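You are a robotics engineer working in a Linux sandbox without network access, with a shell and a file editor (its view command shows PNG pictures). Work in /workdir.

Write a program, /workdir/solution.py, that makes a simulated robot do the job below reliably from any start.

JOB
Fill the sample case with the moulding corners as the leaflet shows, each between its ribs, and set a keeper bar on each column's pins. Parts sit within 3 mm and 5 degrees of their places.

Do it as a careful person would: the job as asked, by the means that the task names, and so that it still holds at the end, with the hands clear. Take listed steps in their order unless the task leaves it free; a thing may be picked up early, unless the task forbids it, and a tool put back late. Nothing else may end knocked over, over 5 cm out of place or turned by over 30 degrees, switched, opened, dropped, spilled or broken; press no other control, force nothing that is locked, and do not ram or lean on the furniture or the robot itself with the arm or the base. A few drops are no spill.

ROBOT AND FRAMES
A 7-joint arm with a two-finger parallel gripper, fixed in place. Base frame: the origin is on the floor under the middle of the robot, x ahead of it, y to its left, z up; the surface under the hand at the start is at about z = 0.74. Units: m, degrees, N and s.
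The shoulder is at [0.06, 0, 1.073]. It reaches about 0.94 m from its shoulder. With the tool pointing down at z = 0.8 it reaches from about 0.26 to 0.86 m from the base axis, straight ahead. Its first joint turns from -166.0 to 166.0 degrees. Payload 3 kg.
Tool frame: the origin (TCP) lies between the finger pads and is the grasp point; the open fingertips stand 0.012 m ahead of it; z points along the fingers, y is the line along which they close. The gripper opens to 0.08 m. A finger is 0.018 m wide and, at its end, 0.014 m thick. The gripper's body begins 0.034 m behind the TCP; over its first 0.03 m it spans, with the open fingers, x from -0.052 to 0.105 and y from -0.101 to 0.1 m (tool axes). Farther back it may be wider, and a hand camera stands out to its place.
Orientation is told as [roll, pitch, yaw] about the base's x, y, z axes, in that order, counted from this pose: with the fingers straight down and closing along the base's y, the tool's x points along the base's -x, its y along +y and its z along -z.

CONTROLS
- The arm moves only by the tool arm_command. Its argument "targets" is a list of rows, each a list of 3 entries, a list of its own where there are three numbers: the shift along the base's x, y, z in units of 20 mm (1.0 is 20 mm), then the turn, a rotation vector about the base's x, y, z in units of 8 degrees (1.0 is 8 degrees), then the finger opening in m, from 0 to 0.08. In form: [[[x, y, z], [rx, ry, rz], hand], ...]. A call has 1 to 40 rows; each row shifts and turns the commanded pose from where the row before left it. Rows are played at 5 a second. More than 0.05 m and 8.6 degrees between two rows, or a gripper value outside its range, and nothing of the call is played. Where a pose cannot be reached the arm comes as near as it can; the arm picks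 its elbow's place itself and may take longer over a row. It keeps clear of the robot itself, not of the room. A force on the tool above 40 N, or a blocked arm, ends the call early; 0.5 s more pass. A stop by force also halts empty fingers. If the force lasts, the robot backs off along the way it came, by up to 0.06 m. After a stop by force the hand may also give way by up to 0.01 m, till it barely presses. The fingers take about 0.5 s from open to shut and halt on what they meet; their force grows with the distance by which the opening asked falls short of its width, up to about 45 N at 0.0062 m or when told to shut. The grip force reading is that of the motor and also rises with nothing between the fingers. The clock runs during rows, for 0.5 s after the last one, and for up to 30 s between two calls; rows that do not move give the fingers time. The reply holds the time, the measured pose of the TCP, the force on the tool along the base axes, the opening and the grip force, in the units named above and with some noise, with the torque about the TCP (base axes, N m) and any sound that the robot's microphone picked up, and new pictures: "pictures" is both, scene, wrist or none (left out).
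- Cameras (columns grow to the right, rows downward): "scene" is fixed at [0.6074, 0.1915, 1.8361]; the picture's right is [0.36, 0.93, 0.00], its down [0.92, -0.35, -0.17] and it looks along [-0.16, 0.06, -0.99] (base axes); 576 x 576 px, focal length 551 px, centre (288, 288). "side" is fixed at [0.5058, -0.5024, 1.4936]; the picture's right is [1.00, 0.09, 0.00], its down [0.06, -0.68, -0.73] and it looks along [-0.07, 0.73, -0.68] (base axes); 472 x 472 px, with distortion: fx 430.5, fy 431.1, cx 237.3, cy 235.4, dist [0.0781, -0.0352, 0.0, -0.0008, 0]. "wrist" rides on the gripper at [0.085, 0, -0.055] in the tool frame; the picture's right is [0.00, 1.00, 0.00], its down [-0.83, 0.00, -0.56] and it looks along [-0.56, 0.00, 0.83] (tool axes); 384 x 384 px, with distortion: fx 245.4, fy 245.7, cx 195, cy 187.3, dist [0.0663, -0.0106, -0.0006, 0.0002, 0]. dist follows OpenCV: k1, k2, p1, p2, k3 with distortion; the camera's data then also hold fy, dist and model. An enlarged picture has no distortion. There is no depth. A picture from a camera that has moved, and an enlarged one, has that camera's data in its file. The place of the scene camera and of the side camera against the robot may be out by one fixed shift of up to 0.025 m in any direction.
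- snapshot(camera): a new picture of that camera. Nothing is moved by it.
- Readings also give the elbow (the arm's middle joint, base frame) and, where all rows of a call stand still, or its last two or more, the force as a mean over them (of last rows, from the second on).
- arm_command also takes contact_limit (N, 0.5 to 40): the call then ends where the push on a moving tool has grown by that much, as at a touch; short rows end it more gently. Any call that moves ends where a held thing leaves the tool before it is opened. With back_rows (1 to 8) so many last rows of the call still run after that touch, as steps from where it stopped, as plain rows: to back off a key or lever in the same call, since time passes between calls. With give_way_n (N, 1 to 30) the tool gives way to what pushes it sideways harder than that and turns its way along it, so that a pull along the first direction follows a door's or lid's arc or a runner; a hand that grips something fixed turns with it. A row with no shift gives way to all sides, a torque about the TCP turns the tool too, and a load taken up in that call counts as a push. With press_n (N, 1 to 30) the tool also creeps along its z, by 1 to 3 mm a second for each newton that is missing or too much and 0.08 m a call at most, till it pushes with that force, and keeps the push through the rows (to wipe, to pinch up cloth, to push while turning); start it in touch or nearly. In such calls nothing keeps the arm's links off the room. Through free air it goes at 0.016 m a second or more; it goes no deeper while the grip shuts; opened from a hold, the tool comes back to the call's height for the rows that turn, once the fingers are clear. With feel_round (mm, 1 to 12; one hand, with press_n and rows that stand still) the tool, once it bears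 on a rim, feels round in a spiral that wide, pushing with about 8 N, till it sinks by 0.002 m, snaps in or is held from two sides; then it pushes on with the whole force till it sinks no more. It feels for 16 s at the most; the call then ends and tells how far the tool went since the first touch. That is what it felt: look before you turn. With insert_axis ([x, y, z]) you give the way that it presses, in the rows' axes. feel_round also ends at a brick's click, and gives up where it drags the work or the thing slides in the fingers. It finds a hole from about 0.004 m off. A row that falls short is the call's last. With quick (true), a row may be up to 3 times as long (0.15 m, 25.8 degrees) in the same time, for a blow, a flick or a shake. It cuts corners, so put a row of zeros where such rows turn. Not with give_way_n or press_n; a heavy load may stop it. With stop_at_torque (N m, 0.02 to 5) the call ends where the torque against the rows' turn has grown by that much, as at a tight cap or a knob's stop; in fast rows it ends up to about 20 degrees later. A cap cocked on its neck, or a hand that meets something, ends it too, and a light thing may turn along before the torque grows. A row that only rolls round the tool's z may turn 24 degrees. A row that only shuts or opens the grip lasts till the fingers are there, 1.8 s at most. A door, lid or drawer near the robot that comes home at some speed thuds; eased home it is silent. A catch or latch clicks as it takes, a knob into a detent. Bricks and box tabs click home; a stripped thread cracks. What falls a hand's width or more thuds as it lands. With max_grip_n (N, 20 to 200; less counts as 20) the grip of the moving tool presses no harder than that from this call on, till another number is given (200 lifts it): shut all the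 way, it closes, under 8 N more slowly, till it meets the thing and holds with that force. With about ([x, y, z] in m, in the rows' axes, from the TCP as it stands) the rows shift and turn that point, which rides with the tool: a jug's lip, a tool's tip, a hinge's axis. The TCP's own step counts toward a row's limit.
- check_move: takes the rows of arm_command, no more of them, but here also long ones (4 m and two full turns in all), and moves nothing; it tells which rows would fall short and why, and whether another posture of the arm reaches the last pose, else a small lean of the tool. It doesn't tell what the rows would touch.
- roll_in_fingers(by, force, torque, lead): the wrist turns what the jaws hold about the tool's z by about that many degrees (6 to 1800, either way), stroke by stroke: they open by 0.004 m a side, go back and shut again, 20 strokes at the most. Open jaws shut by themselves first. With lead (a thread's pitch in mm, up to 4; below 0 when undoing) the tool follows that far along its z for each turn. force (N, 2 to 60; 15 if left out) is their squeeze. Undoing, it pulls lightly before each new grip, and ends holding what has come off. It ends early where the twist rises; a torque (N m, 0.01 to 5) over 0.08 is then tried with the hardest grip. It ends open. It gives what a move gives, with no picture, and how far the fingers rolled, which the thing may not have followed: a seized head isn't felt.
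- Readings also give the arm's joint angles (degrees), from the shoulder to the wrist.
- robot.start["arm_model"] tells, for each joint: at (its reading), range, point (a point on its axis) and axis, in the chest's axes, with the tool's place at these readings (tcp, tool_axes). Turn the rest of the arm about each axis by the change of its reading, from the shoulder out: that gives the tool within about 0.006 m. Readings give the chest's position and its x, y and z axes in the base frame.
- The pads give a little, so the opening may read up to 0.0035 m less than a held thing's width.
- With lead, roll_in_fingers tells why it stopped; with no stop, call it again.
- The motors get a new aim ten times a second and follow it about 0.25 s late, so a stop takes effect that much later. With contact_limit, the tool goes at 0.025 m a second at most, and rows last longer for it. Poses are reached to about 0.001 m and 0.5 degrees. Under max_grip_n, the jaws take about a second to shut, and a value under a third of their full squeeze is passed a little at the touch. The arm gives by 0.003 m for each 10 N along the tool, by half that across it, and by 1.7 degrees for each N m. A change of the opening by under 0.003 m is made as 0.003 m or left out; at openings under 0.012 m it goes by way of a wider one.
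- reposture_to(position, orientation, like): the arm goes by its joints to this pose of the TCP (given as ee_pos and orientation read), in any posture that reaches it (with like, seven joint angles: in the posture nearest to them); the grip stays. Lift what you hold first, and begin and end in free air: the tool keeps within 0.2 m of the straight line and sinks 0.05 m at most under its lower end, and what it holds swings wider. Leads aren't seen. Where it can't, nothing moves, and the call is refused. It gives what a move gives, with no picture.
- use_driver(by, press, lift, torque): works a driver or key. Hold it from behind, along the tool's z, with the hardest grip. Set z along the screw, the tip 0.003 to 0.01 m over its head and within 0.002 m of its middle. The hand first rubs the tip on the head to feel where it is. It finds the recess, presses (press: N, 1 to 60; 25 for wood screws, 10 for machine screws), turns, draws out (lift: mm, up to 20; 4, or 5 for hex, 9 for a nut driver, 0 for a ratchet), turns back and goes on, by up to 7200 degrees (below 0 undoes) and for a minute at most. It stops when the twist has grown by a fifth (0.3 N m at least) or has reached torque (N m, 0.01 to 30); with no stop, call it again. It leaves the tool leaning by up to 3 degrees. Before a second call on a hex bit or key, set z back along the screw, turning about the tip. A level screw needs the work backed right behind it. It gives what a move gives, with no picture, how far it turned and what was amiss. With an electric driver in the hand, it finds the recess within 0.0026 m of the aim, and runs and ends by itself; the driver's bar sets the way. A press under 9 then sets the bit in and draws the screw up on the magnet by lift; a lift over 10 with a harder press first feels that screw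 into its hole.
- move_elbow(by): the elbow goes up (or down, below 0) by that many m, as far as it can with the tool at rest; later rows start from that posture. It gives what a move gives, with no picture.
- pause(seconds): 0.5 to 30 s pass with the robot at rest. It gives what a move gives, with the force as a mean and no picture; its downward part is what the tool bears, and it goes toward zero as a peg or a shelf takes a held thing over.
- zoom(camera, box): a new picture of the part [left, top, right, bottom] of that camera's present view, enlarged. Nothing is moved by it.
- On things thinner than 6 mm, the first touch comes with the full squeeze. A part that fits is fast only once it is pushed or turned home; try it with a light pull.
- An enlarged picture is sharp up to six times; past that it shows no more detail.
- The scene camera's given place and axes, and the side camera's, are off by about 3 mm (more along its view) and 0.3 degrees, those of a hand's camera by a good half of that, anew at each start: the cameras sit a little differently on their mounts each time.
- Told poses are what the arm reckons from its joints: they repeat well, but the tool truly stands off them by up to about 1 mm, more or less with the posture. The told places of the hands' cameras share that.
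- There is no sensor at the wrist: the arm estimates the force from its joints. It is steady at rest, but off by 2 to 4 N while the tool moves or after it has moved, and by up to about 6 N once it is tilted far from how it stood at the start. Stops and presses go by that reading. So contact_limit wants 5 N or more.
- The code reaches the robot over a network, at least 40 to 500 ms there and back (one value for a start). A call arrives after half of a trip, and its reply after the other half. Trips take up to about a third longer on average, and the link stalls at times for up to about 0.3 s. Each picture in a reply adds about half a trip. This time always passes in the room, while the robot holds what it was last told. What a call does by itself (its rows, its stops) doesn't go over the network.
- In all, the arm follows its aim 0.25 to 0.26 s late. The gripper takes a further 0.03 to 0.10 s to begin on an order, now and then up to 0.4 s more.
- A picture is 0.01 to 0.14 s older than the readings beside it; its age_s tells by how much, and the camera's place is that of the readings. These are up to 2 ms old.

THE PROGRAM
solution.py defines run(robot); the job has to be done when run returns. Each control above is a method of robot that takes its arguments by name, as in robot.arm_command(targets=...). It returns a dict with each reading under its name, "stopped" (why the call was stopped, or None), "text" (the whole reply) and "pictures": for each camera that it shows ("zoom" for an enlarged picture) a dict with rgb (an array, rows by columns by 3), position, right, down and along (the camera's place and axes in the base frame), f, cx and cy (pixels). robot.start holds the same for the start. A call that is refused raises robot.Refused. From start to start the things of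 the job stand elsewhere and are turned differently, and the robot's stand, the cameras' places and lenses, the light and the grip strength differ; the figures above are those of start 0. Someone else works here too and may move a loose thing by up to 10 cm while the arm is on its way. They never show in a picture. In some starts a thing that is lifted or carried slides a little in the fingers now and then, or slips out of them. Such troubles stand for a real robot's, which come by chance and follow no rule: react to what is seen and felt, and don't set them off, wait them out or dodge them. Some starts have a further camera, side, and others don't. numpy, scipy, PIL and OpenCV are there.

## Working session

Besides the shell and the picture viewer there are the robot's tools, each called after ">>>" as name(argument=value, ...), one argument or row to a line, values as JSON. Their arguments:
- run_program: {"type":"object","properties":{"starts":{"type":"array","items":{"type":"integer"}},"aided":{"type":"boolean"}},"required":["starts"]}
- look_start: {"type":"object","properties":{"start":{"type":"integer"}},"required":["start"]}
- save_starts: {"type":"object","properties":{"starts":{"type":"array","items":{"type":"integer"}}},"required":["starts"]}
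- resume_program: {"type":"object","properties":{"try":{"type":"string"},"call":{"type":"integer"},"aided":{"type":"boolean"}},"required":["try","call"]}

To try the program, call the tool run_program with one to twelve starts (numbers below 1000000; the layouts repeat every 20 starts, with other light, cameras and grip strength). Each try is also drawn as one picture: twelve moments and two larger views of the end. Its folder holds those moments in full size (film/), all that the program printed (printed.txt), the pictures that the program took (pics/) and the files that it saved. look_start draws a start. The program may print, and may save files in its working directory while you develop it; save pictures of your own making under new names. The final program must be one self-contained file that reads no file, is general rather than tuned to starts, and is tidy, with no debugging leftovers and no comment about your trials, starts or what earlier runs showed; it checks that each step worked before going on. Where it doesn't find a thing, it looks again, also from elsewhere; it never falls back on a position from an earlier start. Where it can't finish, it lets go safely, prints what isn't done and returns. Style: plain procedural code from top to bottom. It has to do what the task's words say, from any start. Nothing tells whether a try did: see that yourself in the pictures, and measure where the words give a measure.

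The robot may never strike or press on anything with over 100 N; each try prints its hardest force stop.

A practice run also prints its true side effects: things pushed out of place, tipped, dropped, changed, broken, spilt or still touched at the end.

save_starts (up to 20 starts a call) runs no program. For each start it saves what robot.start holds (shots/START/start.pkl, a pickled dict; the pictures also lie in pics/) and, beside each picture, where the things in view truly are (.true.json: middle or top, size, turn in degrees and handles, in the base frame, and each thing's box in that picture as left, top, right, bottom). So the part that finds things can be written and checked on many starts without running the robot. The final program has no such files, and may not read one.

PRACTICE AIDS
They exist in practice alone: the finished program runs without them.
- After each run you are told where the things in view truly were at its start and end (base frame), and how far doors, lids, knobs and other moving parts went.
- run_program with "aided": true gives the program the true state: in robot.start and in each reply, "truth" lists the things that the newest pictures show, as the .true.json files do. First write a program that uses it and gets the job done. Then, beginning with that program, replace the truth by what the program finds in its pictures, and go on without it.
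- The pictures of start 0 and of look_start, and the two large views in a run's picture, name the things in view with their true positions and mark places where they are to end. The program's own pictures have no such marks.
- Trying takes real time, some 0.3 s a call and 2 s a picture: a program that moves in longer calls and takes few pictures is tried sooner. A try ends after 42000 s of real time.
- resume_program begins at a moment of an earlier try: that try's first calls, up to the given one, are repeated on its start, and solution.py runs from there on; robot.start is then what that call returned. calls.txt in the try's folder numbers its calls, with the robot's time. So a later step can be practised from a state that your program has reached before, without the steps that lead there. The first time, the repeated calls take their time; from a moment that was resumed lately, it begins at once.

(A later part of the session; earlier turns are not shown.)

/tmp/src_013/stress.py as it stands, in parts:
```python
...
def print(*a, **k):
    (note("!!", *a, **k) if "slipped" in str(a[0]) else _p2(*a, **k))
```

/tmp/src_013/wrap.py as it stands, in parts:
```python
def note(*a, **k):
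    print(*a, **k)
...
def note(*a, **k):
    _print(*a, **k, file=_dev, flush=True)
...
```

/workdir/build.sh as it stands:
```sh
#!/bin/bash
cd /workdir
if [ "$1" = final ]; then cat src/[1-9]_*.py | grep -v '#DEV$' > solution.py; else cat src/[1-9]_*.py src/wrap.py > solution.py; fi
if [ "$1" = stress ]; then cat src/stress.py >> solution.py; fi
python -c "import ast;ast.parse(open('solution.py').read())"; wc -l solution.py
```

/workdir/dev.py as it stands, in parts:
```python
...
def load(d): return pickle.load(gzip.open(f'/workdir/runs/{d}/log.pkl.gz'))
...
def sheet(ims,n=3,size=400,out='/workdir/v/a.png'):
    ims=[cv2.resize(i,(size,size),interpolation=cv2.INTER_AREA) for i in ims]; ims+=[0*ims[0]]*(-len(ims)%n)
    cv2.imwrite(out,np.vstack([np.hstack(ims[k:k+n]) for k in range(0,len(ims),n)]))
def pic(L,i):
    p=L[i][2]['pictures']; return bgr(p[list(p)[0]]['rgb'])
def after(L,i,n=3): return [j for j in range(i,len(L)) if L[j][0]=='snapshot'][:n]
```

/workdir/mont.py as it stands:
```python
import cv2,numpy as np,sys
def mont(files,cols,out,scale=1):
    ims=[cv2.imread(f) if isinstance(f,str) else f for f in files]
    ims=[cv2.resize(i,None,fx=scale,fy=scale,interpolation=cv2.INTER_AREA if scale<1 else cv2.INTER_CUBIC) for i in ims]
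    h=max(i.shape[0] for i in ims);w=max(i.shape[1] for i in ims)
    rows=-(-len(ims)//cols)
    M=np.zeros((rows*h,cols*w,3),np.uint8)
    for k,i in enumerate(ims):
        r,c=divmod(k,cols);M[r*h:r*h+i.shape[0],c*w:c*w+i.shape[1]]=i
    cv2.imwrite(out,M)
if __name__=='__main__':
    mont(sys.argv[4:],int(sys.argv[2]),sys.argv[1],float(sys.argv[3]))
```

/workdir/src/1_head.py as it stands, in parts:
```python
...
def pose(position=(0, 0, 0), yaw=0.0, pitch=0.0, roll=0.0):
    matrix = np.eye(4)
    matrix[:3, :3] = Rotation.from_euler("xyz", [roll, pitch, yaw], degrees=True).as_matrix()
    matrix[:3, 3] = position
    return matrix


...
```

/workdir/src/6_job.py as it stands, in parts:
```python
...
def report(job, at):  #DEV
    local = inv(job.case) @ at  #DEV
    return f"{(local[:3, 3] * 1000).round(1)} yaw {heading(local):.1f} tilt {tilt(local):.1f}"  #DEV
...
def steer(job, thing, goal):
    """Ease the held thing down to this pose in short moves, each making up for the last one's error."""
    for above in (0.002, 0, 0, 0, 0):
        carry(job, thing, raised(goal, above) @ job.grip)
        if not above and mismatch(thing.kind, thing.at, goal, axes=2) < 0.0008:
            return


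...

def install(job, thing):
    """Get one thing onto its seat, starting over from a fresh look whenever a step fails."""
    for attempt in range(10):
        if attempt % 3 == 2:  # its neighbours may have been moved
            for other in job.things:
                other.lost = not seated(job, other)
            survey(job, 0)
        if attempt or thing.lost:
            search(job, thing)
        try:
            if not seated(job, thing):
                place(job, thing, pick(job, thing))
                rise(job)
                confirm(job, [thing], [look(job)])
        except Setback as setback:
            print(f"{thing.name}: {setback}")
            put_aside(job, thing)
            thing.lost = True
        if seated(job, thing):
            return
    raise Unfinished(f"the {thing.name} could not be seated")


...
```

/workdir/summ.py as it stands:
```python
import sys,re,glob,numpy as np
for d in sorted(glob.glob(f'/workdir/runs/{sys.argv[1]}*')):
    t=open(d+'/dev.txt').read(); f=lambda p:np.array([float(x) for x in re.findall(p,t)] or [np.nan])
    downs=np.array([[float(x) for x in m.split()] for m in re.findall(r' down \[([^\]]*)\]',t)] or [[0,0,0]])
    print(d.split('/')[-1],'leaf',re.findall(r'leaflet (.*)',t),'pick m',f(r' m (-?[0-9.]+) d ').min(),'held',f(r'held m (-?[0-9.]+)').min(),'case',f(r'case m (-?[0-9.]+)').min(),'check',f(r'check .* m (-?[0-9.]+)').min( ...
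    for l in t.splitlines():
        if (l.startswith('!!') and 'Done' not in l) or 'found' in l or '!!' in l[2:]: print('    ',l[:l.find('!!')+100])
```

```bash
cd /workdir && python summ.py 015 | grep -v unwound; sed -n 1,22p runs/015_start36/dev.txt | cut -c1-170; grep -n -A12 'keeper bar for the round column \[' runs/015_start36/dev.txt | cut -c1-170; grep -h 'held m' runs/015*/dev.txt | sort -k7 -n | head -5; grep -B5 -A12 slipped runs/015_start24/dev.txt | cut -c1-200
```

```text
015_start24 leaf ['1.61 True'] pick m 0.6 held 0.49 case 0.41 check 0.48 off 1.4 steer 0.8 descents 18 blocked 0 
     !! # 249 stopped in row 14: the held thing left the tool; the commanded pose is now the measured one
     !! stepped black corner: it slipped out of the fingers
        found [-117.9  240.3  -10.2] yaw 29.9 tilt 0.7 0.64
015_start36 leaf ['1.6 True'] pick m 0.64 held 0.51 case 0.43 check 0.48 off 1.5 steer 2.0 descents 18 blocked 0 
015_start37 leaf ['0.68 True'] pick m 0.65 held 0.51 case 0.43 check 0.43 off 1.2 steer 0.8 descents 18 blocked 0 
calibrated [0.72 0.55 0.62 0.62 0.61] [0.0006 0.0021 0.0008] [ 0.5874 -0.0493  0.7628] 0.06
leaflet 1.6 True
survey [0.64, 0.85, 0.83, 0.88, 0.82, 0.81, 0.65, 0.77, 0.74, 0.83, 0.69, 0.65, 0.73, 0.65, 0.71, 0.87, 0.85, 0.76]
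flat black corner [ -9.9 222.7  -9.5] yaw 134.9 tilt 0.4 m 0.77 d 1.1 grip [42.  7. 18.] 0.0 0.0 0.032
   w 13.1 h 15 held m 0.75 [-0.4  0.1 -0. ] [-0.6 -1.2  0.1]
   w 13.1 h 17 held m 0.51 [-0.2 -0.1  0.1] [-0.6 -1.1 -0.1]
   w 13.1 h 16 held m 0.61 [-0.6 -0.2  1. ] [-0.2 -0.5 -0. ]
   case m 0.66 [ 0.4  0.1 -0.4] [ 0.  0. -0.] steer 0.8 down [-0.4  0.1  0.7] [ 0.3  0.2 -0.1]
   check flat black corner m 0.56 off 1.0 [-0.4  0.6 -0.6] [-0.  -0.1 -0. ]
flat white corner [-145.8 -223.4  -10.7] yaw -44.8 tilt 0.8 m 0.84 d 0.6 grip [42.  7. 18.] 0.0 0.0 0.032
   w 13.1 h 16 held m 0.80 [-0.1  0.  -0. ] [ 0.1  0.1 -0.2]
   w 13.1 h 16 held m 0.80 [0.2 0.2 0.3] [ 0.1  0.1 -0.2]
   w 13.1 h 23 held m 0.74 [0.  0.  0.3] [ 0.1  0.3 -0.2]
   case m 0.52 [ 0.3  0.3 -0.3] [ 0.  0. -0.] steer 0.6 down [-0.4  0.2  0.1] [-0.1 -0.2  0.1]
   check flat white corner m 0.67 off 0.9 [-0.2  0.7 -0.4] [-0.  -0.2 -0.1]
flat gold corner [ 69.6 222.8 -10.1] yaw 134.9 tilt 0.2 m 0.87 d 0.4 grip [42.  7. 18.] 0.0 0.0 0.032
   w 13.1 h 16 held m 0.83 [-0.5 -0.1 -0.1] [ 0.  -0.3 -0. ]
   w 13.1 h 16 held m 0.79 [-0.7  0.2 -0.1] [ 0.1 -0.5 -0.1]
   w 13.1 h 23 held m 0.76 [-0.7  0.  -0. ] [ 0.  -0.5 -0.1]
   case m 0.55 [ 0.1  0.3 -0.3] [ 0.  0. -0.] steer 0.6 down [ 0.  -0.1  0.6] [-0.1  0.1 -0.1]
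   check flat gold corner m 0.77 off 0.7 [-0.1  0.6 -0.4] [ 0.  -0.1 -0.1]
flat red corner [ -10.2 -223.3  -10.5] yaw 134.9 tilt 0.6 m 0.88 d 0.9 grip [42.  7. 18.] 0.0 0.0 0.032
116:keeper bar for the round column [   0.3 -398.1  -10.9] yaw 0.0 tilt 0.2 m 0.87 d 0.7 grip [-73.   0.  14.] 0.0 0.0 0.024
117-   w 12.2 h 16 held m 0.81 [ 0.4 -0.3 -0.3] [-0.   0.3 -0.4]
118-   w 12.2 h 17 held m 0.82 [ 0.7 -0.2 -0.5] [-0.   0.3 -0.2]
119-   w 12.2 h 39 held m 0.68 [ 0.2 -0.2 -0.7] [-0.   0.3 -0.2]
120-   case m 0.43 [-0.  -0.2 -0.2] [-0.  0.  0.] steer 0.6 down [-0.2 -0.5 -0.9] [ 0.   0.1 -0. ]
121-   check keeper bar for the round column m 0.72 off 1.0 [-0.2 -0.7 -0.3] [-0.  -0.  -0.1]
122-keeper bar for the stepped column [   0.5 -435.9  -11.3] yaw 0.0 tilt 0.3 m 0.87 d 1.3 grip [-73.   0.  14.] 0.0 0.0 0.031
123-   w 12.2 h 17 held m 0.83 [ 0.2  0.1 -0.6] [-0.   0.7  0.3]
124-   w 12.2 h 17 held m 0.85 [-0.  -0.2 -0.6] [-0.   0.6  0.1]
125-   w 12.2 h 40 held m 0.69 [ 0.1 -0.1 -0.7] [-0.   0.6  0. ]
126-   case m 0.59 [-0.1 -0.1 -0.1] [ 0.  0. -0.] steer 0.8 down [-0.   0.2 -1.2] [0.1 0.2 0.1]
127-   check keeper bar for the stepped column m 0.75 off 0.4 [-0.   0.2 -0.1] [0.  0.  0.1]
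128-   check keeper bar for the flat column m 0.69 off 1.1 [-0.4  0.8 -0.4] [-0.  0.  0.]
   w 20.9 h 25 held m 0.49 [-0.1  0.1  0.1] [ 0.1  0.3 -0.2]
   w 12.9 h 16 held m 0.51 [-0.1  0.1  0.2] [ 0.1 -0.4 -0.1]
   w 13.1 h 17 held m 0.51 [-0.2 -0.1  0.1] [-0.6 -1.1 -0.1]
   w 20.7 h 25 held m 0.51 [-0.1  0.5 -1.1] [-0.   0.2 -0.4]
   w 21.1 h 24 held m 0.52 [-0.3 -0.  -0.1] [-0.  -0.2 -0. ]
   case m 0.47 [-0.  -0.1 -0.1] [ 0. -0. -0.] steer 0.4 down [-0.6 -0.6 -0. ] [-0.1 -0.   0. ]
   check stepped brown corner m 0.55 off 0.6 [-0.4 -0.2 -0.1] [ 0.  -0.1 -0.1]
stepped black corner [-146.  328.  -10.] yaw -45.1 tilt 0.1 m 0.64 d 0.3 grip [42. 11. 18.] 0.0 0.0 0.04
   w 20.9 h 16 held m 0.58 [-0.   0.1 -0.4] [ 0.   0.  -0.1]
!! # 249 stopped in row 14: the held thing left the tool; the commanded pose is now the measured one
!! stepped black corner: it slipped out of the fingers
   found [-117.9  240.3  -10.2] yaw 29.9 tilt 0.7 0.64
stepped black corner [-117.6  240.3  -10.4] yaw 29.9 tilt 0.7 m 0.65 d 0.4 grip [42. 11. 18.] 0.0 0.0 0.04
   w 20.9 h 15 held m 0.60 [0.2 0.2 0.5] [ 0.2 -0.1 -0. ]
   w 20.9 h 16 held m 0.60 [0.3 0.3 0.4] [ 0.2 -0.2 -0. ]
   w 20.9 h 25 held m 0.57 [0.2 0.  0.5] [ 0.3 -0.2 -0. ]
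   case m 0.47 [-0.2 -0.2 -0.1] [-0. -0.  0.] steer 0.5 down [-0.4  0.   0.6] [ 0.1  0.2 -0.2]
   check stepped black corner m 0.48 off 0.4 [-0.3  0.3 -0.1] [ 0.  -0.1 -0.2]
stepped red corner [  70.  -223.   -10.1] yaw 135.0 tilt 0.5 m 0.75 d 0.6 grip [42. 11. 18.] 0.0 0.0 0.04
   w 20.9 h 16 held m 0.74 [-0.2  0.1  0.3] [ 0.1 -0.1  0.2]
   w 20.9 h 17 held m 0.73 [-0.2 -0.1  0.1] [ 0.1 -0.   0.1]
   w 20.9 h 34 held m 0.67 [-0.2  0.   0.4] [ 0.2 -0.1  0.2]
   case m 0.53 [ 0.  -0.1 -0.2] [-0. -0. -0.] steer 0.5 down [0.2 0.1 0.2] [ 0.  -0.4  0.4]
```

```bash
cd /workdir && grep -B5 -A2 'steer 2.0' runs/015_start36/dev.txt | cut -c1-170; grep -ho 'steer [0-9.]*' runs/015*/dev.txt | sort | uniq -c; python - <<'EOF'
from dev import *
ims=[]
for d in ('015_start37','015_start36'):
    L=load(d)
    i=[j for j,l in enumerate(L) if l[0]=='zoom'][0]
    ims+=[pic(L,i-1),pic(L,i)]
sheet(ims,4,380)
EOF
```

```text
   check stepped red corner m 0.68 off 0.3 [-0.2  0.2 -0.1] [ 0.1 -0.1 -0.1]
keeper bar for the flat column [ -0.1 411.9 -10.7] yaw 0.0 tilt 0.3 m 0.86 d 1.0 grip [-73.   0.  14.] 0.0 0.0 0.031
   w 12.2 h 17 held m 0.83 [-0.3 -0.2 -0.3] [-0.   0.2  0. ]
   w 12.2 h 16 held m 0.88 [ 0.3 -0.1 -0.4] [ 0.   0.2 -0. ]
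   w 12.2 h 39 held m 0.72 [ 0.  -0.3 -0.7] [ 0.   0.2 -0. ]
   case m 0.60 [-0.2 -0.3  0.1] [-0. -0.  0.] steer 2.0 down [-0.3  1.  -1.1] [0.  0.  0.2]
   check keeper bar for the flat column m 0.77 off 0.8 [-0.3  0.7  0.1] [-0.  0.  0.]
keeper bar for the round column [   0.3 -398.1  -10.9] yaw 0.0 tilt 0.2 m 0.87 d 0.7 grip [-73.   0.  14.] 0.0 0.0 0.024
      2 steer 0.1
      6 steer 0.2
      7 steer 0.3
      5 steer 0.4
     11 steer 0.5
      9 steer 0.6
      7 steer 0.7
      6 steer 0.8
      1 steer 2.0
```

View /workdir/v/a.png

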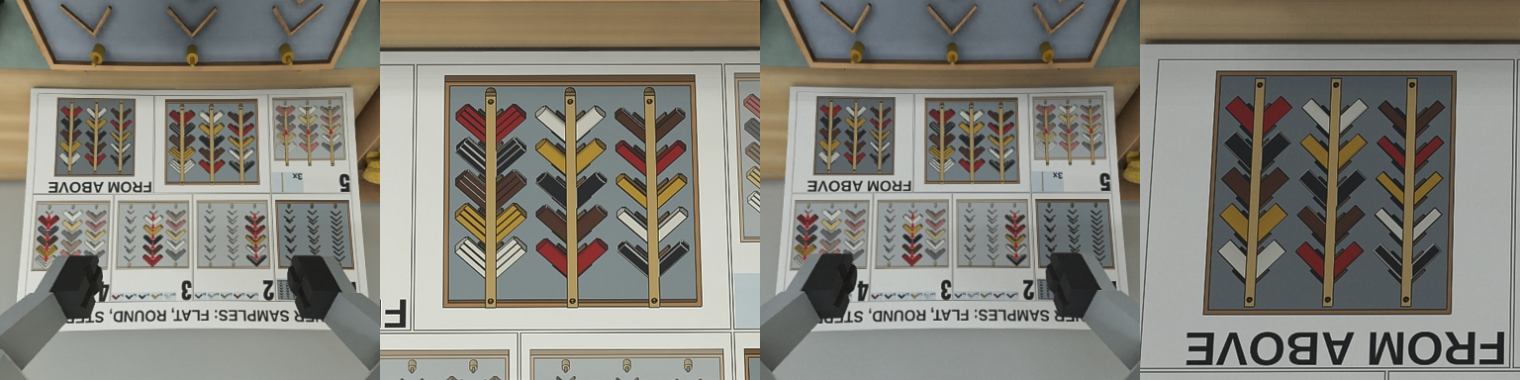

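```bash
cd /workdir && python - <<'EOF'
from dev import *
L=load('015_start36')
idx=[i for i,l in enumerate(L) if l[0]=='arm_command' and abs(l[2]['gripper_width']-.0122)<.0003]
i0=idx[0]
for i in range(i0,i0+16):
    n,k,r=L[i]
    if n=='arm_command':
        t=k['targets']; print(i,len(t),(np.sum([x[0] for x in t],0)*20).round(2),(np.sum([x[1] for x in t],0)*8).round(2),r['ee_pos'],r['orientation'],np.round(r['joint angles'],1),r['force'])
EOF
```

```text
296 1 [0. 0. 0.] [0. 0. 0.] [0.5139, 0.3627, 0.7658] [-0.1, -0.1, 0.1] [ 20.4  37.3  16.8 117.7 -22.4  27.9  53.8] [0.2, -0.9, 1.6]
297 5 [-0.    0.04 27.45] [-0.02  0.05  0.01] [0.5136, 0.3624, 0.7937] [-0.1, -0.1, 0.1] [ 19.2  33.6  18.5 119.  -20.6  30.3  52.5] [0.1, 0.1, 2.0]
299 24 [   0.2  -211.7    -0.38] [ 0.08 -0.08 -0.02] [0.5137, 0.1511, 0.7934] [-0.1, -0.1, 0.1] [ -2.3  22.3  17.6 139.9 -20.2  19.7  33. ] [0.8, -0.7, 1.5]
301 15 [   0.84 -100.22   22.6 ] [ 0.04 -0.09 -0.07] [0.5151, 0.0516, 0.8156] [0.0, -0.3, -0.1] [-14.2  16.2  18.1 144.9 -14.8  20.   17.3] [1.3, -0.3, 2.5]
303 2 [-0.7  -0.6  -2.11] [-0.01  0.04  0.1 ] [0.5143, 0.0504, 0.8136] [0.0, -0.3, -0.1] [-14.1  16.4  17.9 145.  -15.1  19.6  17.4] [-0.5, -0.7, 2.3]
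304 2 [-0.06  0.09 -1.99] [-0.01  0.04  0.08] [0.5141, 0.0503, 0.8116] [0.0, -0.3, -0.1] [-13.9  16.8  17.6 144.9 -15.4  19.4  17.6] [0.1, -0.8, 2.1]
305 2 [0.04 0.14 0.01] [-0.01  0.04  0.08] [0.5141, 0.0502, 0.8116] [0.0, -0.3, -0.1] [-13.9  16.8  17.6 144.9 -15.4  19.4  17.6] [0.1, -0.8, 2.1]
306 2 [0.04 0.19 0.01] [-0.01  0.04  0.08] [0.5141, 0.0503, 0.8116] [0.0, -0.3, -0.1] [-13.9  16.8  17.6 144.9 -15.4  19.4  17.6] [0.1, -0.8, 2.1]
307 2 [0.04 0.14 0.01] [-0.01  0.04  0.08] [0.5142, 0.0512, 0.8114] [0.0, -0.3, 0.4] [-14.   16.8  17.7 144.9 -15.5  19.4  17.3] [0.7, -0.9, 1.5]
308 20 [ -0.01  -0.31 -18.28] [-0.01  0.04 -0.17] [0.5139, 0.0513, 0.7937] [0.0, -0.2, 0.3] [-12.2  19.8  15.5 144.1 -17.9  17.2  19.2] [0.5, -0.5, 4.0]
309 1 [0. 0. 0.] [0. 0. 0.] [0.514, 0.0514, 0.7928] [0.0, -0.2, 0.3] [-12.1  20.   15.3 144.1 -18.   17.1  19.3] [0.7, -0.4, 2.8]
310 5 [ 0.    0.   49.67] [ 0. -0. -0.] [0.5141, 0.0508, 0.8426] [0.0, -0.2, 0.3] [-16.   11.5  20.8 145.7 -10.2  23.6  13.4] [1.3, -0.5, 1.3]
```

```bash
cd /workdir && sed -i 's/for above in (0.002, 0, 0, 0, 0):/for above in [0.002] + [0] * 7:/' src/6_job.py && python - <<'EOF'
s=open('src/stress.py').read()
a=s.index('def install(')
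new='''
_place, _install, _rng, _dropped = place, install, np.random.default_rng(), set()
def place(job, thing, goal):
    if thing.name in _dropped: return _place(job, thing, goal)
    _dropped.add(thing.name)
    real = job.robot
    left = [_rng.uniform(0.02, 0.04 + norm((goal - thing.at)[:3, 3]))]
    class Drop:
        def __getattr__(s, n): return getattr(real, n)
        def arm_command(s, targets, **kw):
            for k, r in enumerate(targets):
                left[0] -= 0.02 * norm(r[0])
                if left[0] < 0 and r[2] == 0: break
            else: return real.arm_command(targets=targets, **kw)
            left[0] = 99
            real.arm_command(targets=targets[:k] + [[r[0], r[1], job.width + 0.005] for r in targets[k:k + 2]], **kw)
            r = dict(real.arm_command(targets=[[[0, 0, .6], [0, 0, 0], job.width + .005]] + [[[0, 0, 0], [0, 0, 0], job.width + .005]] * 2 + [[[0, 0, 0], [0, 0, 0], 0.0]])); r["stopped"] = "drop"
            note("!! DROP", thing.name, report(job, pose(r["ee_pos"])), "call", len(real.log)); return r
    job.robot = Drop()
    try: return _place(job, thing, goal)
    finally: job.robot = real
'''
open('src/stress.py','w').write(new+s[a:])
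EOF
./build.sh stress
```

```text
1115 solution.py
```

>>> run_program(
  starts=[38,21],
  aided=true,
)

```text
start 38: the program ran to its end; ended at 1890 s after 860 calls; force stops 0; side effects: none; picture: runs/016_start38/film.png
truly, at the start (base frame, m): flat black corner sample middle [0.55, 0.173, 0.76], turned -90.0 degrees; flat white corner sample middle [0.468, -0.273, 0.76], turned 90.0 degrees; flat gold corner sample middle [0.63, 0.173, 0.76], turned -90.0 degrees; flat red corner sample middle [0.55, -0.273, 0.76], turned -90.0 degrees; flat brown corner sample middle [0.71, 0.278, 0.76], turned -90.0 degrees; keeper bar middle [0.587, 0.362, 0.757], turned -90.0 degrees; round red corner sample middle [0.629, -0.378, 0.76], turned 90.0 degrees; round brown corner sample middle [0.469, 0.173, 0.76], turned -90.0 degrees; round black corner sample middle [0.709, -0.273, 0.76], turned -90.0 degrees; round gold corner sample middle [0.549, 0.278, 0.76], turned -90.0 degrees; round white corner sample middle [0.469, -0.378, 0.76], turned 90.0 degrees; keeper bar middle [0.587, -0.448, 0.757], turned -90.0 degrees; stepped white corner sample middle [0.627, 0.278, 0.76], turned -90.0 degrees; stepped gold corner sample middle [0.547, -0.378, 0.76], turned -90.0 degrees; stepped brown corner sample middle [0.707, 0.173, 0.76], turned -90.0 degrees; stepped black corner sample middle [0.471, 0.278, 0.76], turned 90.0 degrees
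truly, at the end (base frame, m): flat black corner sample middle [0.684, 0.05, 0.77], turned -90.0 degrees; flat white corner sample middle [0.636, 0.05, 0.77], turned -90.0 degrees; flat gold corner sample middle [0.588, 0.049, 0.77], turned -89.0 degrees; flat red corner sample middle [0.541, 0.05, 0.77], turned -90.0 degrees; flat brown corner sample middle [0.492, 0.05, 0.77], turned -91.0 degrees; keeper bar middle [0.587, 0.05, 0.785], turned -90.0 degrees; round red corner sample middle [0.683, -0.05, 0.77], turned -90.0 degrees; round brown corner sample middle [0.634, -0.05, 0.77], turned -90.0 degrees; round black corner sample middle [0.67, -0.266, 0.76], turned -90.0 degrees; round gold corner sample middle [0.539, -0.05, 0.77], turned -90.0 degrees; round white corner sample middle [0.491, -0.049, 0.77], turned -90.0 degrees; keeper bar middle [0.587, -0.05, 0.785], turned -90.0 degrees; stepped white corner sample middle [0.682, -0.15, 0.77], turned -90.0 degrees; stepped gold corner sample middle [0.633, -0.15, 0.77], turned -90.0 degrees; stepped brown corner sample middle [0.586, -0.15, 0.77], turned -90.0 degrees; stepped black corner sample middle [0.537, -0.149, 0.77], turned -90.0 degrees
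flat gold corner: it does not go down into its place
round red corner: the hand finds no room to take it
round red corner: the hand finds no room to take it
round red corner: it is no longer where it was
round red corner: it does not go down into its place
round black corner: the hand finds no room to take it
round black corner: the hand finds no room to take it
round black corner: the hand finds no room to take it
round black corner: the hand finds no room to take it
round black corner: the hand finds no room to take it
round black corner: the hand finds no room to take it
round black corner: the hand finds no room to take it
round black corner: the hand finds no room to take it
round black corner: the hand finds no room to take it
GAVE UP the round black corner could not be seated 502
Done: the 15 corners and the 3 keeper bars are in place.

start 21: the program ran to its end; ended at 1602 s after 780 calls; force stops 0; side effects: none; picture: runs/016_start21/film.png
truly, at the start (base frame, m): flat black corner sample middle [0.196, 0.441, 0.76], turned -45.0 degrees; flat white corner sample middle [0.453, 0.067, 0.76], turned 135.0 degrees; flat gold corner sample middle [0.253, 0.497, 0.76], turned -45.0 degrees; flat red corner sample middle [0.511, 0.125, 0.76], turned -45.0 degrees; flat brown corner sample middle [0.235, 0.628, 0.76], turned -45.0 degrees; keeper bar middle [0.088, 0.6, 0.757], turned -45.0 degrees; round red corner sample middle [0.642, 0.107, 0.76], turned 135.0 degrees; round brown corner sample middle [0.138, 0.383, 0.76], turned -45.0 degrees; round black corner sample middle [0.623, 0.237, 0.76], turned -45.0 degrees; round gold corner sample middle [0.121, 0.514, 0.76], turned -45.0 degrees; round white corner sample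 middle [0.528, -0.006, 0.76], turned 135.0 degrees; keeper bar middle [0.661, 0.028, 0.757], turned -45.0 degrees; stepped white corner sample middle [0.176, 0.569, 0.76], turned -45.0 degrees; stepped gold corner sample middle [0.584, 0.049, 0.76], turned -45.0 degrees; stepped brown corner sample middle [0.307, 0.552, 0.76], turned -45.0 degrees; stepped black corner sample middle [0.066, 0.459, 0.76], turned 135.0 degrees
truly, at the end (base frame, m): flat black corner sample middle [0.378, 0.448, 0.77], turned -45.0 degrees; flat white corner sample middle [0.344, 0.415, 0.77], turned -47.0 degrees; flat gold corner sample middle [0.31, 0.38, 0.77], turned -45.0 degrees; flat red corner sample middle [0.277, 0.347, 0.77], turned -45.0 degrees; flat brown corner sample middle [0.243, 0.313, 0.77], turned -45.0 degrees; keeper bar middle [0.309, 0.38, 0.785], turned -45.0 degrees; round red corner sample middle [0.447, 0.376, 0.77], turned -45.0 degrees; round brown corner sample middle [0.413, 0.343, 0.77], turned -45.0 degrees; round black corner sample middle [0.38, 0.309, 0.77], turned -45.0 degrees; round gold corner sample middle [0.345, 0.275, 0.77], turned -45.0 degrees; round white corner sample middle [0.311, 0.241, 0.77], turned -45.0 degrees; keeper bar middle [0.38, 0.309, 0.785], turned -45.0 degrees; stepped white corner sample middle [0.517, 0.305, 0.77], turned -45.0 degrees; stepped gold corner sample middle [0.483, 0.272, 0.77], turned -45.0 degrees; stepped brown corner sample middle [0.449, 0.237, 0.77], turned -45.0 degrees; stepped black corner sample middle [0.415, 0.204, 0.77], turned -45.0 degrees
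flat black corner: the hand did not get over it
Done: the 15 corners and the 3 keeper bars are in place.
```

```bash
cd /workdir; python summ.py 016 | grep -v -E 'unwound|slipped' | cut -c1-150; grep -n -A28 'DROP flat gold' runs/016_start38/dev.txt | cut -c1-150;
```

```text
016_start21 leaf ['1.55 True'] pick m 0.51 held 0.44 case 0.4 check 0.43 off 1.3 steer 0.8 descents 20 blocked 2 
     !! DROP flat black corner [ 41.4 232.3  46.4] yaw -45.0 tilt 0.0 call 35
        found [-201.3  142.2   27.3] yaw 137.5 tilt 9.2 0.42
     !! flat black corner: the hand did not get over it
        found [ 34.7 197.7  11.8] yaw 111.5 tilt 25.1 0.59
     !! DROP flat white corner [40.5 14.  53.4] yaw -45.0 tilt 0.0 call 191
        found [ 72.5 -39.4   5.2] yaw 126.0 tilt 5.9 0.76
     !! DROP flat gold corner [ -6.4 174.2  54.2] yaw -45.0 tilt 0.0 call 225
        found [ 23.3 158.5  15.6] yaw 123.0 tilt 25.0 0.83
     !! DROP flat red corner [-55.3  56.9  52.1] yaw -45.0 tilt 0.0 call 259
        found [-26.8  21.4   8. ] yaw 159.3 tilt 9.7 0.78
     !! DROP flat brown corner [-35.1 263.4  46.3] yaw -45.0 tilt 0.0 call 291
        found [ 10.6 250.1  -9.9] yaw 138.8 tilt 1.5 0.77
     !! DROP round red corner [ 87.8 -43.5  46.1] yaw -45.0 tilt 0.0 call 324
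        found [119.1 -76.8   9.3] yaw 156.6 tilt 10.0 0.72
     !! DROP round brown corner [-97.3 242.   45.8] yaw -45.0 tilt 0.0 call 356
        found [-81.4 222.4  -9.6] yaw 134.7 tilt 1.1 0.69
     !! DROP round black corner [  95.1 -195.2   48.2] yaw -45.0 tilt 0.0 call 388
        found [ 151.4 -222.3  -11.7] yaw 134.9 tilt 0.9 0.66
     !! DROP round gold corner [-56.9  91.9  53.7] yaw -45.0 tilt 0.0 call 421
        found [-17.3  76.1  21. ] yaw 136.5 tilt 19.9 0.67
     !! DROP round white corner [-103.9  -87.    54.4] yaw -45.0 tilt 0.0 call 458
        found [ -68.1 -128.9    7.5] yaw 128.7 tilt 2.6 0.7
     !! DROP stepped white corner [ 82.6 231.5  45.8] yaw -45.0 tilt 0.0 call 494
        found [113.8 228.1  -9. ] yaw 135.2 tilt 1.6 0.53
     !! DROP stepped gold corner [  38.1 -148.    54.1] yaw -45.0 tilt 0.0 call 528
        found [  70.2 -192.4    7.7] yaw 129.7 tilt 2.1 0.62
     !! DROP stepped brown corner [-10.3 131.4  55.1] yaw -45.0 tilt 0.0 call 562
        found [ 22.7 128.2  20.3] yaw 128.5 tilt 13.1 0.53
     !! DROP stepped black corner [-59.  151.8  55. ] yaw -45.0 tilt 0.0 call 597
        found [-18.7 163.6   7.3] yaw 149.5 tilt 24.4 0.55
     !! DROP stepped red corner [ -58.7 -185.9   45.9] yaw -45.0 tilt 0.0 call 636
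        found [  -4.6 -209.5  -10.2] yaw 135.4 tilt 0.8 0.68
     !! DROP keeper bar for the flat column [-73.6 353.5  42.7] yaw -45.0 tilt 0.0 call 676
        found [  0.6 371.6  -9.6] yaw -0.1 tilt 0.1 0.85
     !! DROP keeper bar for the round column [ -73.  -199.7   42.4] yaw -45.0 tilt 0.0 call 712
        found [   1.  -204.5  -10.1] yaw 0.2 tilt 0.1 0.82
     !! DROP keeper bar for the stepped column [ -74.3 -240.2   42.3] yaw -45.0 tilt 0.0 call 746
        found [  -0.6 -260.3   -9.3] yaw -0.1 tilt 0.2 0.8
016_start38 leaf ['1.6 True'] pick m 0.45 held 0.46 case 0.43 check 0.42 off 1.3 steer 0.8 descents 27 blocked 10 
     !! DROP flat black corner [-25.1 244.7  47.1] yaw -0.0 tilt 0.0 call 34
        found [ -9.1 222.4  -9.4] yaw 135.1 tilt 0.7 0.72
     !! DROP flat white corner [ 41.9 -14.6  52.4] yaw -0.0 tilt 0.0 call 68
        found [ 79.7 -65.4   5.5] yaw 121.0 tilt 5.1 0.71
     !! DROP flat gold corner [ -7.  196.9  52.5] yaw -0.0 tilt 0.0 call 102
        found [ 21.3 186.9 -10.1] yaw 130.1 tilt 21.6 0.76
     !! flat gold corner: it does not go down into its place
        found [-30.  222.8 -10.5] yaw 134.2 tilt 0.6 0.85
     !! DROP flat red corner [-55.3 124.5  53.2] yaw -0.0 tilt 0.0 call 192
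        found [-19.2  90.2   8.9] yaw 124.2 tilt 10.2 0.78
     !! # 201 stopped in row 14: the force on the tool changed by as much as was asked; the commanded pos
     !! DROP flat brown corner [-103.3  162.1   54. ] yaw -0.0 tilt 0.0 call 226
        found [-69.7 156.4  13.4] yaw 134.7 tilt 21.0 0.72
     !! DROP round red corner [  78.  -216.5   45.7] yaw -0.0 tilt 0.0 call 259
        found [  74.9 -272.    -4.6] yaw 67.2 tilt 4.7 0.49
     !! round red corner: the hand finds no room to take it
        found [  74.6 -271.4   -5.6] yaw 67.0 tilt 2.4 0.46
     !! round red corner: the hand finds no room to take it
        found [  70.1 -271.1   -4.1] yaw 64.7 tilt 14.4 0.49
     !! round red corner: it is no longer where it was
        found [  70.8 -270.4   -8.4] yaw 66.8 tilt 22.6 0.53
     !! round red corner: it does not go down into its place
        found [ -89.6 -222.1  -10. ] yaw 135.0 tilt 0.5 0.78
     !! DROP round brown corner [-76.9 239.4  45.9] yaw -0.0 tilt 0.0 call 379
        found [-60.9 219.4 -10.1] yaw 134.8 tilt 0.2 0.69
     !! DROP round black corner [  57.5 -188.6   46.5] yaw -0.0 tilt 0.0 call 411
        found [ 110.9 -215.4  -11.1] yaw 135.4 tilt 1.2 0.5
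     !! round black corner: the hand finds no room to take it
        found [ 111.3 -215.2  -10.8] yaw 135.4 tilt 1.0 0.44
     !! round black corner: the hand finds no room to take it
        found [ 110.8 -215.7  -10.7] yaw 134.7 tilt 0.8 0.43
     !! round black corner: the hand finds no room to take it
        found [ 110.9 -215.7  -10.4] yaw 134.6 tilt 0.6 0.43
     !! round black corner: the hand finds no room to take it
        found [ 111.4 -215.2  -11. ] yaw 135.4 tilt 1.2 0.44
     !! round black corner: the hand finds no room to take it
        found [ 111.2 -215.4  -10.5] yaw 135.3 tilt 1.2 0.44
     !! round black corner: the hand finds no room to take it
        found [ 111.5 -215.3  -10.7] yaw 135.3 tilt 1.1 0.44
     !! round black corner: the hand finds no room to take it
        found [ 110.9 -215.    -8.7] yaw 135.4 tilt 4.3 0.42
     !! round black corner: the hand finds no room to take it
        found [ 110.7 -215.8  -10.1] yaw 134.6 tilt 0.6 0.44
     !! round black corner: the hand finds no room to take it
     !! GAVE UP the round black corner could not be seated 502
     !! DROP round gold corner [-57.3  91.   53.2] yaw -0.0 tilt 0.0 call 513
        found [-28.9  74.6  18.8] yaw 128.5 tilt 5.8 0.71
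     !! DROP round white corner [-105.6 -136.3   55. ] yaw -0.0 tilt 0.0 call 550
        found [ -75.5 -186.9   -9.5] yaw 117.7 tilt 28.1 0.8
     !! DROP stepped white corner [ 56.  294.5  46.3] yaw -0.0 tilt 0.0 call 582
        found [ 85.4 291.8 -10. ] yaw 135.1 tilt 0.4 0.68
     !! DROP stepped gold corner [ -25.6 -273.    59.4] yaw -0.0 tilt 0.0 call 613
        found [   0.9 -311.1  -10.9] yaw 135.4 tilt 0.7 0.73
     !! DROP stepped brown corner [-10.2 125.4  54.2] yaw -0.0 tilt 0.0 call 647
        found [ 22.2 113.1  17.3] yaw 135.3 tilt 4.2 0.58
     !! DROP stepped black corner [-59.6 111.2  55.2] yaw -0.0 tilt 0.0 call 682
        found [-26.3  96.7  15.9] yaw 136.5 tilt 0.5 0.57
     !! DROP stepped red corner [ -48.1 -240.1   58.9] yaw -0.0 tilt 0.0 call 714
        found [  12.  -210.9  -11. ] yaw 139.9 tilt 0.7 0.78
     !! DROP keeper bar for the flat column [-73.3 120.7  65.1] yaw -0.0 tilt 0.0 call 757
        found [ -0.1 140.1  16. ] yaw -0.1 tilt 0.0 0.77
     !! DROP keeper bar for the round column [-72.  -10.8  64.8] yaw -0.0 tilt 0.0 call 793
        found [ -0.  -27.8  16.5] yaw 0.3 tilt 0.0 0.76
     !! DROP keeper bar for the stepped column [ -72.9 -298.4   55.2] yaw -0.0 tilt 0.0 call 827
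        found [  -0.4 -319.2  -10.6] yaw -0.4 tilt 0.1 0.85
30:!! DROP flat gold corner [ -7.  196.9  52.5] yaw -0.0 tilt 0.0 call 102
31-!! flat gold corner: it slipped out of the fingers
32-   found [ 21.3 186.9 -10.1] yaw 130.1 tilt 21.6 0.76
33-flat gold corner [ 20.8 186.9 -10.6] yaw 129.8 tilt 21.5 m 0.80 d 0.9 grip [42.  7. 18.] 0.0 11.0 0.032
34-   w 13.2 h 19 held m 0.76 [-0.5 -0.  -1.3] [-2.9  3.7 -0.3]
35-   w 13.2 h 19 held m 0.80 [-0.7 -0.3 -1.3] [-2.9  3.7 -0.4]
36-   w 13.2 h 22 held m 0.69 [-0.6 -0.2 -1.3] [-2.9  3.6 -0.5]
37-   case m 0.49 [ 0.1 -0.   0. ] [ 0. -0. -0.] steer 0.4 down [-0.2  0.1  2.9] [0.1 0.1 0. ]
38-   w 13.2 h 21 held m 0.73 [-0.6 -0.1 -1.3] [-2.8  3.6 -0.6]
39-   case m 0.54 [-0.1 -0.2  0.1] [ 0.  -0.  -0.1] steer 0.4 down [0.1 0.2 2.7] [ 0.   0.1 -0.3]
40-   w 13.2 h 20 held m 0.73 [-0.6 -0.1 -1.2] [-2.7  3.6 -0.7]
41-   case m 0.54 [-0.  -0.1  0.2] [ 0.  -0.  -0.1] steer 0.4 down [0.  0.1 2.7] [-0.   0.  -0.2]
42-   w 13.2 h 20 held m 0.73 [-0.6 -0.3 -1.2] [-2.7  3.6 -0.7]
43-   case m 0.53 [-0.2 -0.3  0.2] [ 0.  -0.  -0.1] steer 0.4 down [ 0.3 -0.2  2.7] [-0.1  0.   0.4]
44-   w 13.2 h 20 held m 0.73 [-0.3  0.1 -1.1] [-2.6  3.6 -0.7]
45-   case m 0.51 [-0.1 -0.1  0. ] [ 0.  -0.  -0.1] steer 0.2 down [-0.3  0.   2.8] [-0.   0.1 -0. ]
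46-!! flat gold corner: it does not go down into its place
47-   found [-30.  222.8 -10.5] yaw 134.2 tilt 0.6 0.85
48-flat gold corner [-30.  223.  -10.2] yaw 134.3 tilt 0.6 m 0.85 d 0.4 grip [42.  7. 18.] 0.0 0.0 0.028
49-   w 12.8 h 16 held m 0.83 [ 0.4  0.1 -0.6] [ 0.  -1.7 -0.5]
50-   w 12.8 h 17 held m 0.81 [ 0.1  0.1 -0.6] [-0.  -1.6 -0.4]
51-   w 12.8 h 23 held m 0.75 [ 0.2 -0.  -0.6] [-0.  -1.6 -0.4]
52-   case m 0.55 [ 0.1 -0.3  0.1] [ 0.   0.  -0.1] steer 0.3 down [ 0.2 -0.3  1.4] [-0.   0.3  0.1]
53-   check flat gold corner m 0.72 off 0.7 [-0.3 -0.5  0.1] [ 0.  -0.   0.1]
54-flat red corner [  -9.8 -222.7  -10.2] yaw 135.0 tilt 0.2 m 0.89 d 0.3 grip [42.  7. 18.] 0.0 0.0 0.032
55-   w 12.8 h 15 held m 0.83 [0.3 0.1 0.1] [-0.1 -0.3  0.2]
56-   w 12.8 h 17 held m 0.81 [ 0.4 -0.3  0.2] [-0.1 -0.6  0.1]
57-!! DROP flat red corner [-55.3 124.5  53.2] yaw -0.0 tilt 0.0 call 192
58-!! flat red corner: it slipped out of the fingers
```

```bash
cd /workdir && python - <<'EOF'
from dev import *
L=load('016_start21')
ims=[pic(L,i) for i in after(L,35,3)]
L=load('016_start38')
ims+=[pic(L,i) for i in after(L,259,3)]
ims+=[pic(L,i) for i in after(L,411,3)]
sheet(ims,3,400)
EOF
grep -n -A40 'DROP round red' runs/016_start38/dev.txt | cut -c1-150; grep -h -B2 -A3 'down \[.* [3-9]\.[0-9]\] \[' runs/016_start21/dev.txt | cut -c1-150
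```

```text
81:!! DROP round red corner [  78.  -216.5   45.7] yaw -0.0 tilt 0.0 call 259
82-!! round red corner: it slipped out of the fingers
83-   found [  74.9 -272.    -4.6] yaw 67.2 tilt 4.7 0.49
84-!! round red corner: the hand finds no room to take it
85-   found [  74.6 -271.4   -5.6] yaw 67.0 tilt 2.4 0.46
86-!! round red corner: the hand finds no room to take it
87-   found [  70.1 -271.1   -4.1] yaw 64.7 tilt 14.4 0.49
88-!! round red corner: it is no longer where it was
89-   found [  70.8 -270.4   -8.4] yaw 66.8 tilt 22.6 0.53
90-round red corner [  71.8 -270.8   -8.8] yaw 68.2 tilt 23.0 m 0.45 d 2.0 grip [ 9. 42. 18.] -90.0 0.0 0.036
91-   w 16.8 h 16 held m 0.70 [-0.9 -0.1 -3.3] [-0.8  6.2 -0.3]
92-   w 16.8 h 34 held m 0.65 [-0.6 -0.3 -3.1] [-0.8  6.2 -0.3]
93-   w 16.8 h 16 held m 0.63 [-0.6 -0.3 -3. ] [-0.8  6.3 -0.2]
94-   case m 0.67 [ 0.1 -0.3  0.3] [-0.  -0.  -0.1] steer 0.8 down [-1.   0.3  3.9] [ 0.  -0.1 -0.2]
95-   w 16.8 h 16 held m 0.65 [-0.4 -0.1 -3.1] [-0.8  6.3 -0.2]
96-   case m 0.67 [ 0.3 -0.3  0.1] [-0.  -0.  -0.1] steer 0.3 down [-0.4 -0.3  4.2] [ 0.  -0.1  0.3]
97-   w 16.8 h 16 held m 0.65 [-0.6  0.1 -3.2] [-0.9  6.2 -0.1]
98-   case m 0.67 [ 0.3 -0.4  0.1] [-0.  -0.  -0.1] steer 0.6 down [0.1 0.4 4.7] [ 0.  -0.2 -0.2]
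99-   w 16.8 h 16 held m 0.65 [-0.6 -0.  -3.2] [-0.9  6.3 -0.1]
100-   case m 0.66 [ 0.4 -0.3  0.1] [-0.  -0.  -0.1] steer 0.3 down [-0.6 -0.   4.8] [-0.   0.2  0.1]
101-   w 16.8 h 16 held m 0.63 [-0.6 -0.2 -3.2] [-0.9  6.3 -0.1]
102-   case m 0.66 [ 0.3 -0.3  0.1] [-0.  -0.  -0.1] steer 0.5 down [ 0.1 -0.   4.9] [-0.1  0.2  0.1]
103-!! round red corner: it does not go down into its place
104-   found [ -89.6 -222.1  -10. ] yaw 135.0 tilt 0.5 0.78
105-round red corner [ -89.3 -222.3   -9.8] yaw 135.0 tilt 0.2 m 0.85 d 0.8 grip [42.  9. 18.] 0.0 0.0 0.036
106-   w 16.8 h 16 held m 0.84 [ 0.1  0.1 -0. ] [-0.  -0.   0.1]
107-   w 16.8 h 16 held m 0.74 [ 0.5 -0.  -0.2] [-0.1  0.1 -0.1]
108-   w 16.8 h 15 held m 0.82 [ 0.6 -0.  -0.1] [-0. -0. -0.]
109-   case m 0.61 [ 0.  -0.5  0.1] [ 0.  -0.  -0.1] steer 0.4 down [-0.6  0.1  1. ] [-0.1  0.1  0. ]
110-   check round red corner m 0.70 off 0.3 [-0.   0.   0.3] [ 0.  0. -0.]
111-round brown corner [-89.9 223.3  -9.4] yaw 134.7 tilt 0.2 m 0.81 d 0.6 grip [42.  9. 18.] 0.0 0.0 0.036
112-   w 16.8 h 15 held m 0.78 [0.1 0.2 0.1] [-0.1  0.1  0.1]
113-!! DROP round brown corner [-76.9 239.4  45.9] yaw -0.0 tilt 0.0 call 379
114-!! round brown corner: it slipped out of the fingers
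115-   found [-60.9 219.4 -10.1] yaw 134.8 tilt 0.2 0.69
116-round brown corner [-60.8 219.2  -9.3] yaw 134.6 tilt 0.2 m 0.83 d 0.8 grip [42.  9. 18.] 0.0 0.0 0.036
117-   w 16.8 h 15 held m 0.79 [ 0.7 -0.2  0.6] [ 0.1 -0.1 -0.4]
118-   w 16.8 h 16 held m 0.75 [ 0.2 -0.2  0.1] [ 0.   0.  -0.2]
119-   w 16.8 h 25 held m 0.67 [0.6 0.  0.2] [ 0.   0.1 -0.3]
120-   case m 0.47 [ 0.2 -0.5  0.3] [ 0.  0. -0.] steer 0.7 down [0.2 0.6 0.3] [ 0.   0.  -0.3]
121-   check round brown corner m 0.66 off 1.0 [0.5 0.2 0.5] [ 0.   0.  -0.4]
   w 13.0 h 23 held m 0.70 [ 0.1 -0.2 -1. ] [-0.1 -1.   0.4]
   w 13.0 h 16 held m 0.59 [ 0.1 -0.2 -0.9] [-0.1 -1.   0.4]
   case m 0.64 [-0.3 -0.1 -0.2] [ 0. -0. -0.] steer 0.7 down [-0.6  0.1  4.6] [ 0.   0.4 -0.1]
   w 13.0 h 16 held m 0.63 [-0.  -0.1 -1. ] [-0.1 -0.8  0.4]
   case m 0.64 [-0.4 -0.   0.1] [ 0. -0. -0.] steer 0.2 down [ 0.2 -0.2  3.8] [-0.1 -0.3  0. ]
   w 13.0 h 16 held m 0.62 [ 0.1 -0.3 -0.9] [-0.  -0.8  0.3]
   case m 0.63 [-0.3 -0.2 -0.1] [ 0.  -0.  -0.1] steer 0.4 down [-0.   0.1  1.7] [0.2 0.1 0.1]
   check flat black corner m 0.46 off 0.9 [-0.8 -0.  -0.4] [-0.  -0.3 -0. ]
```

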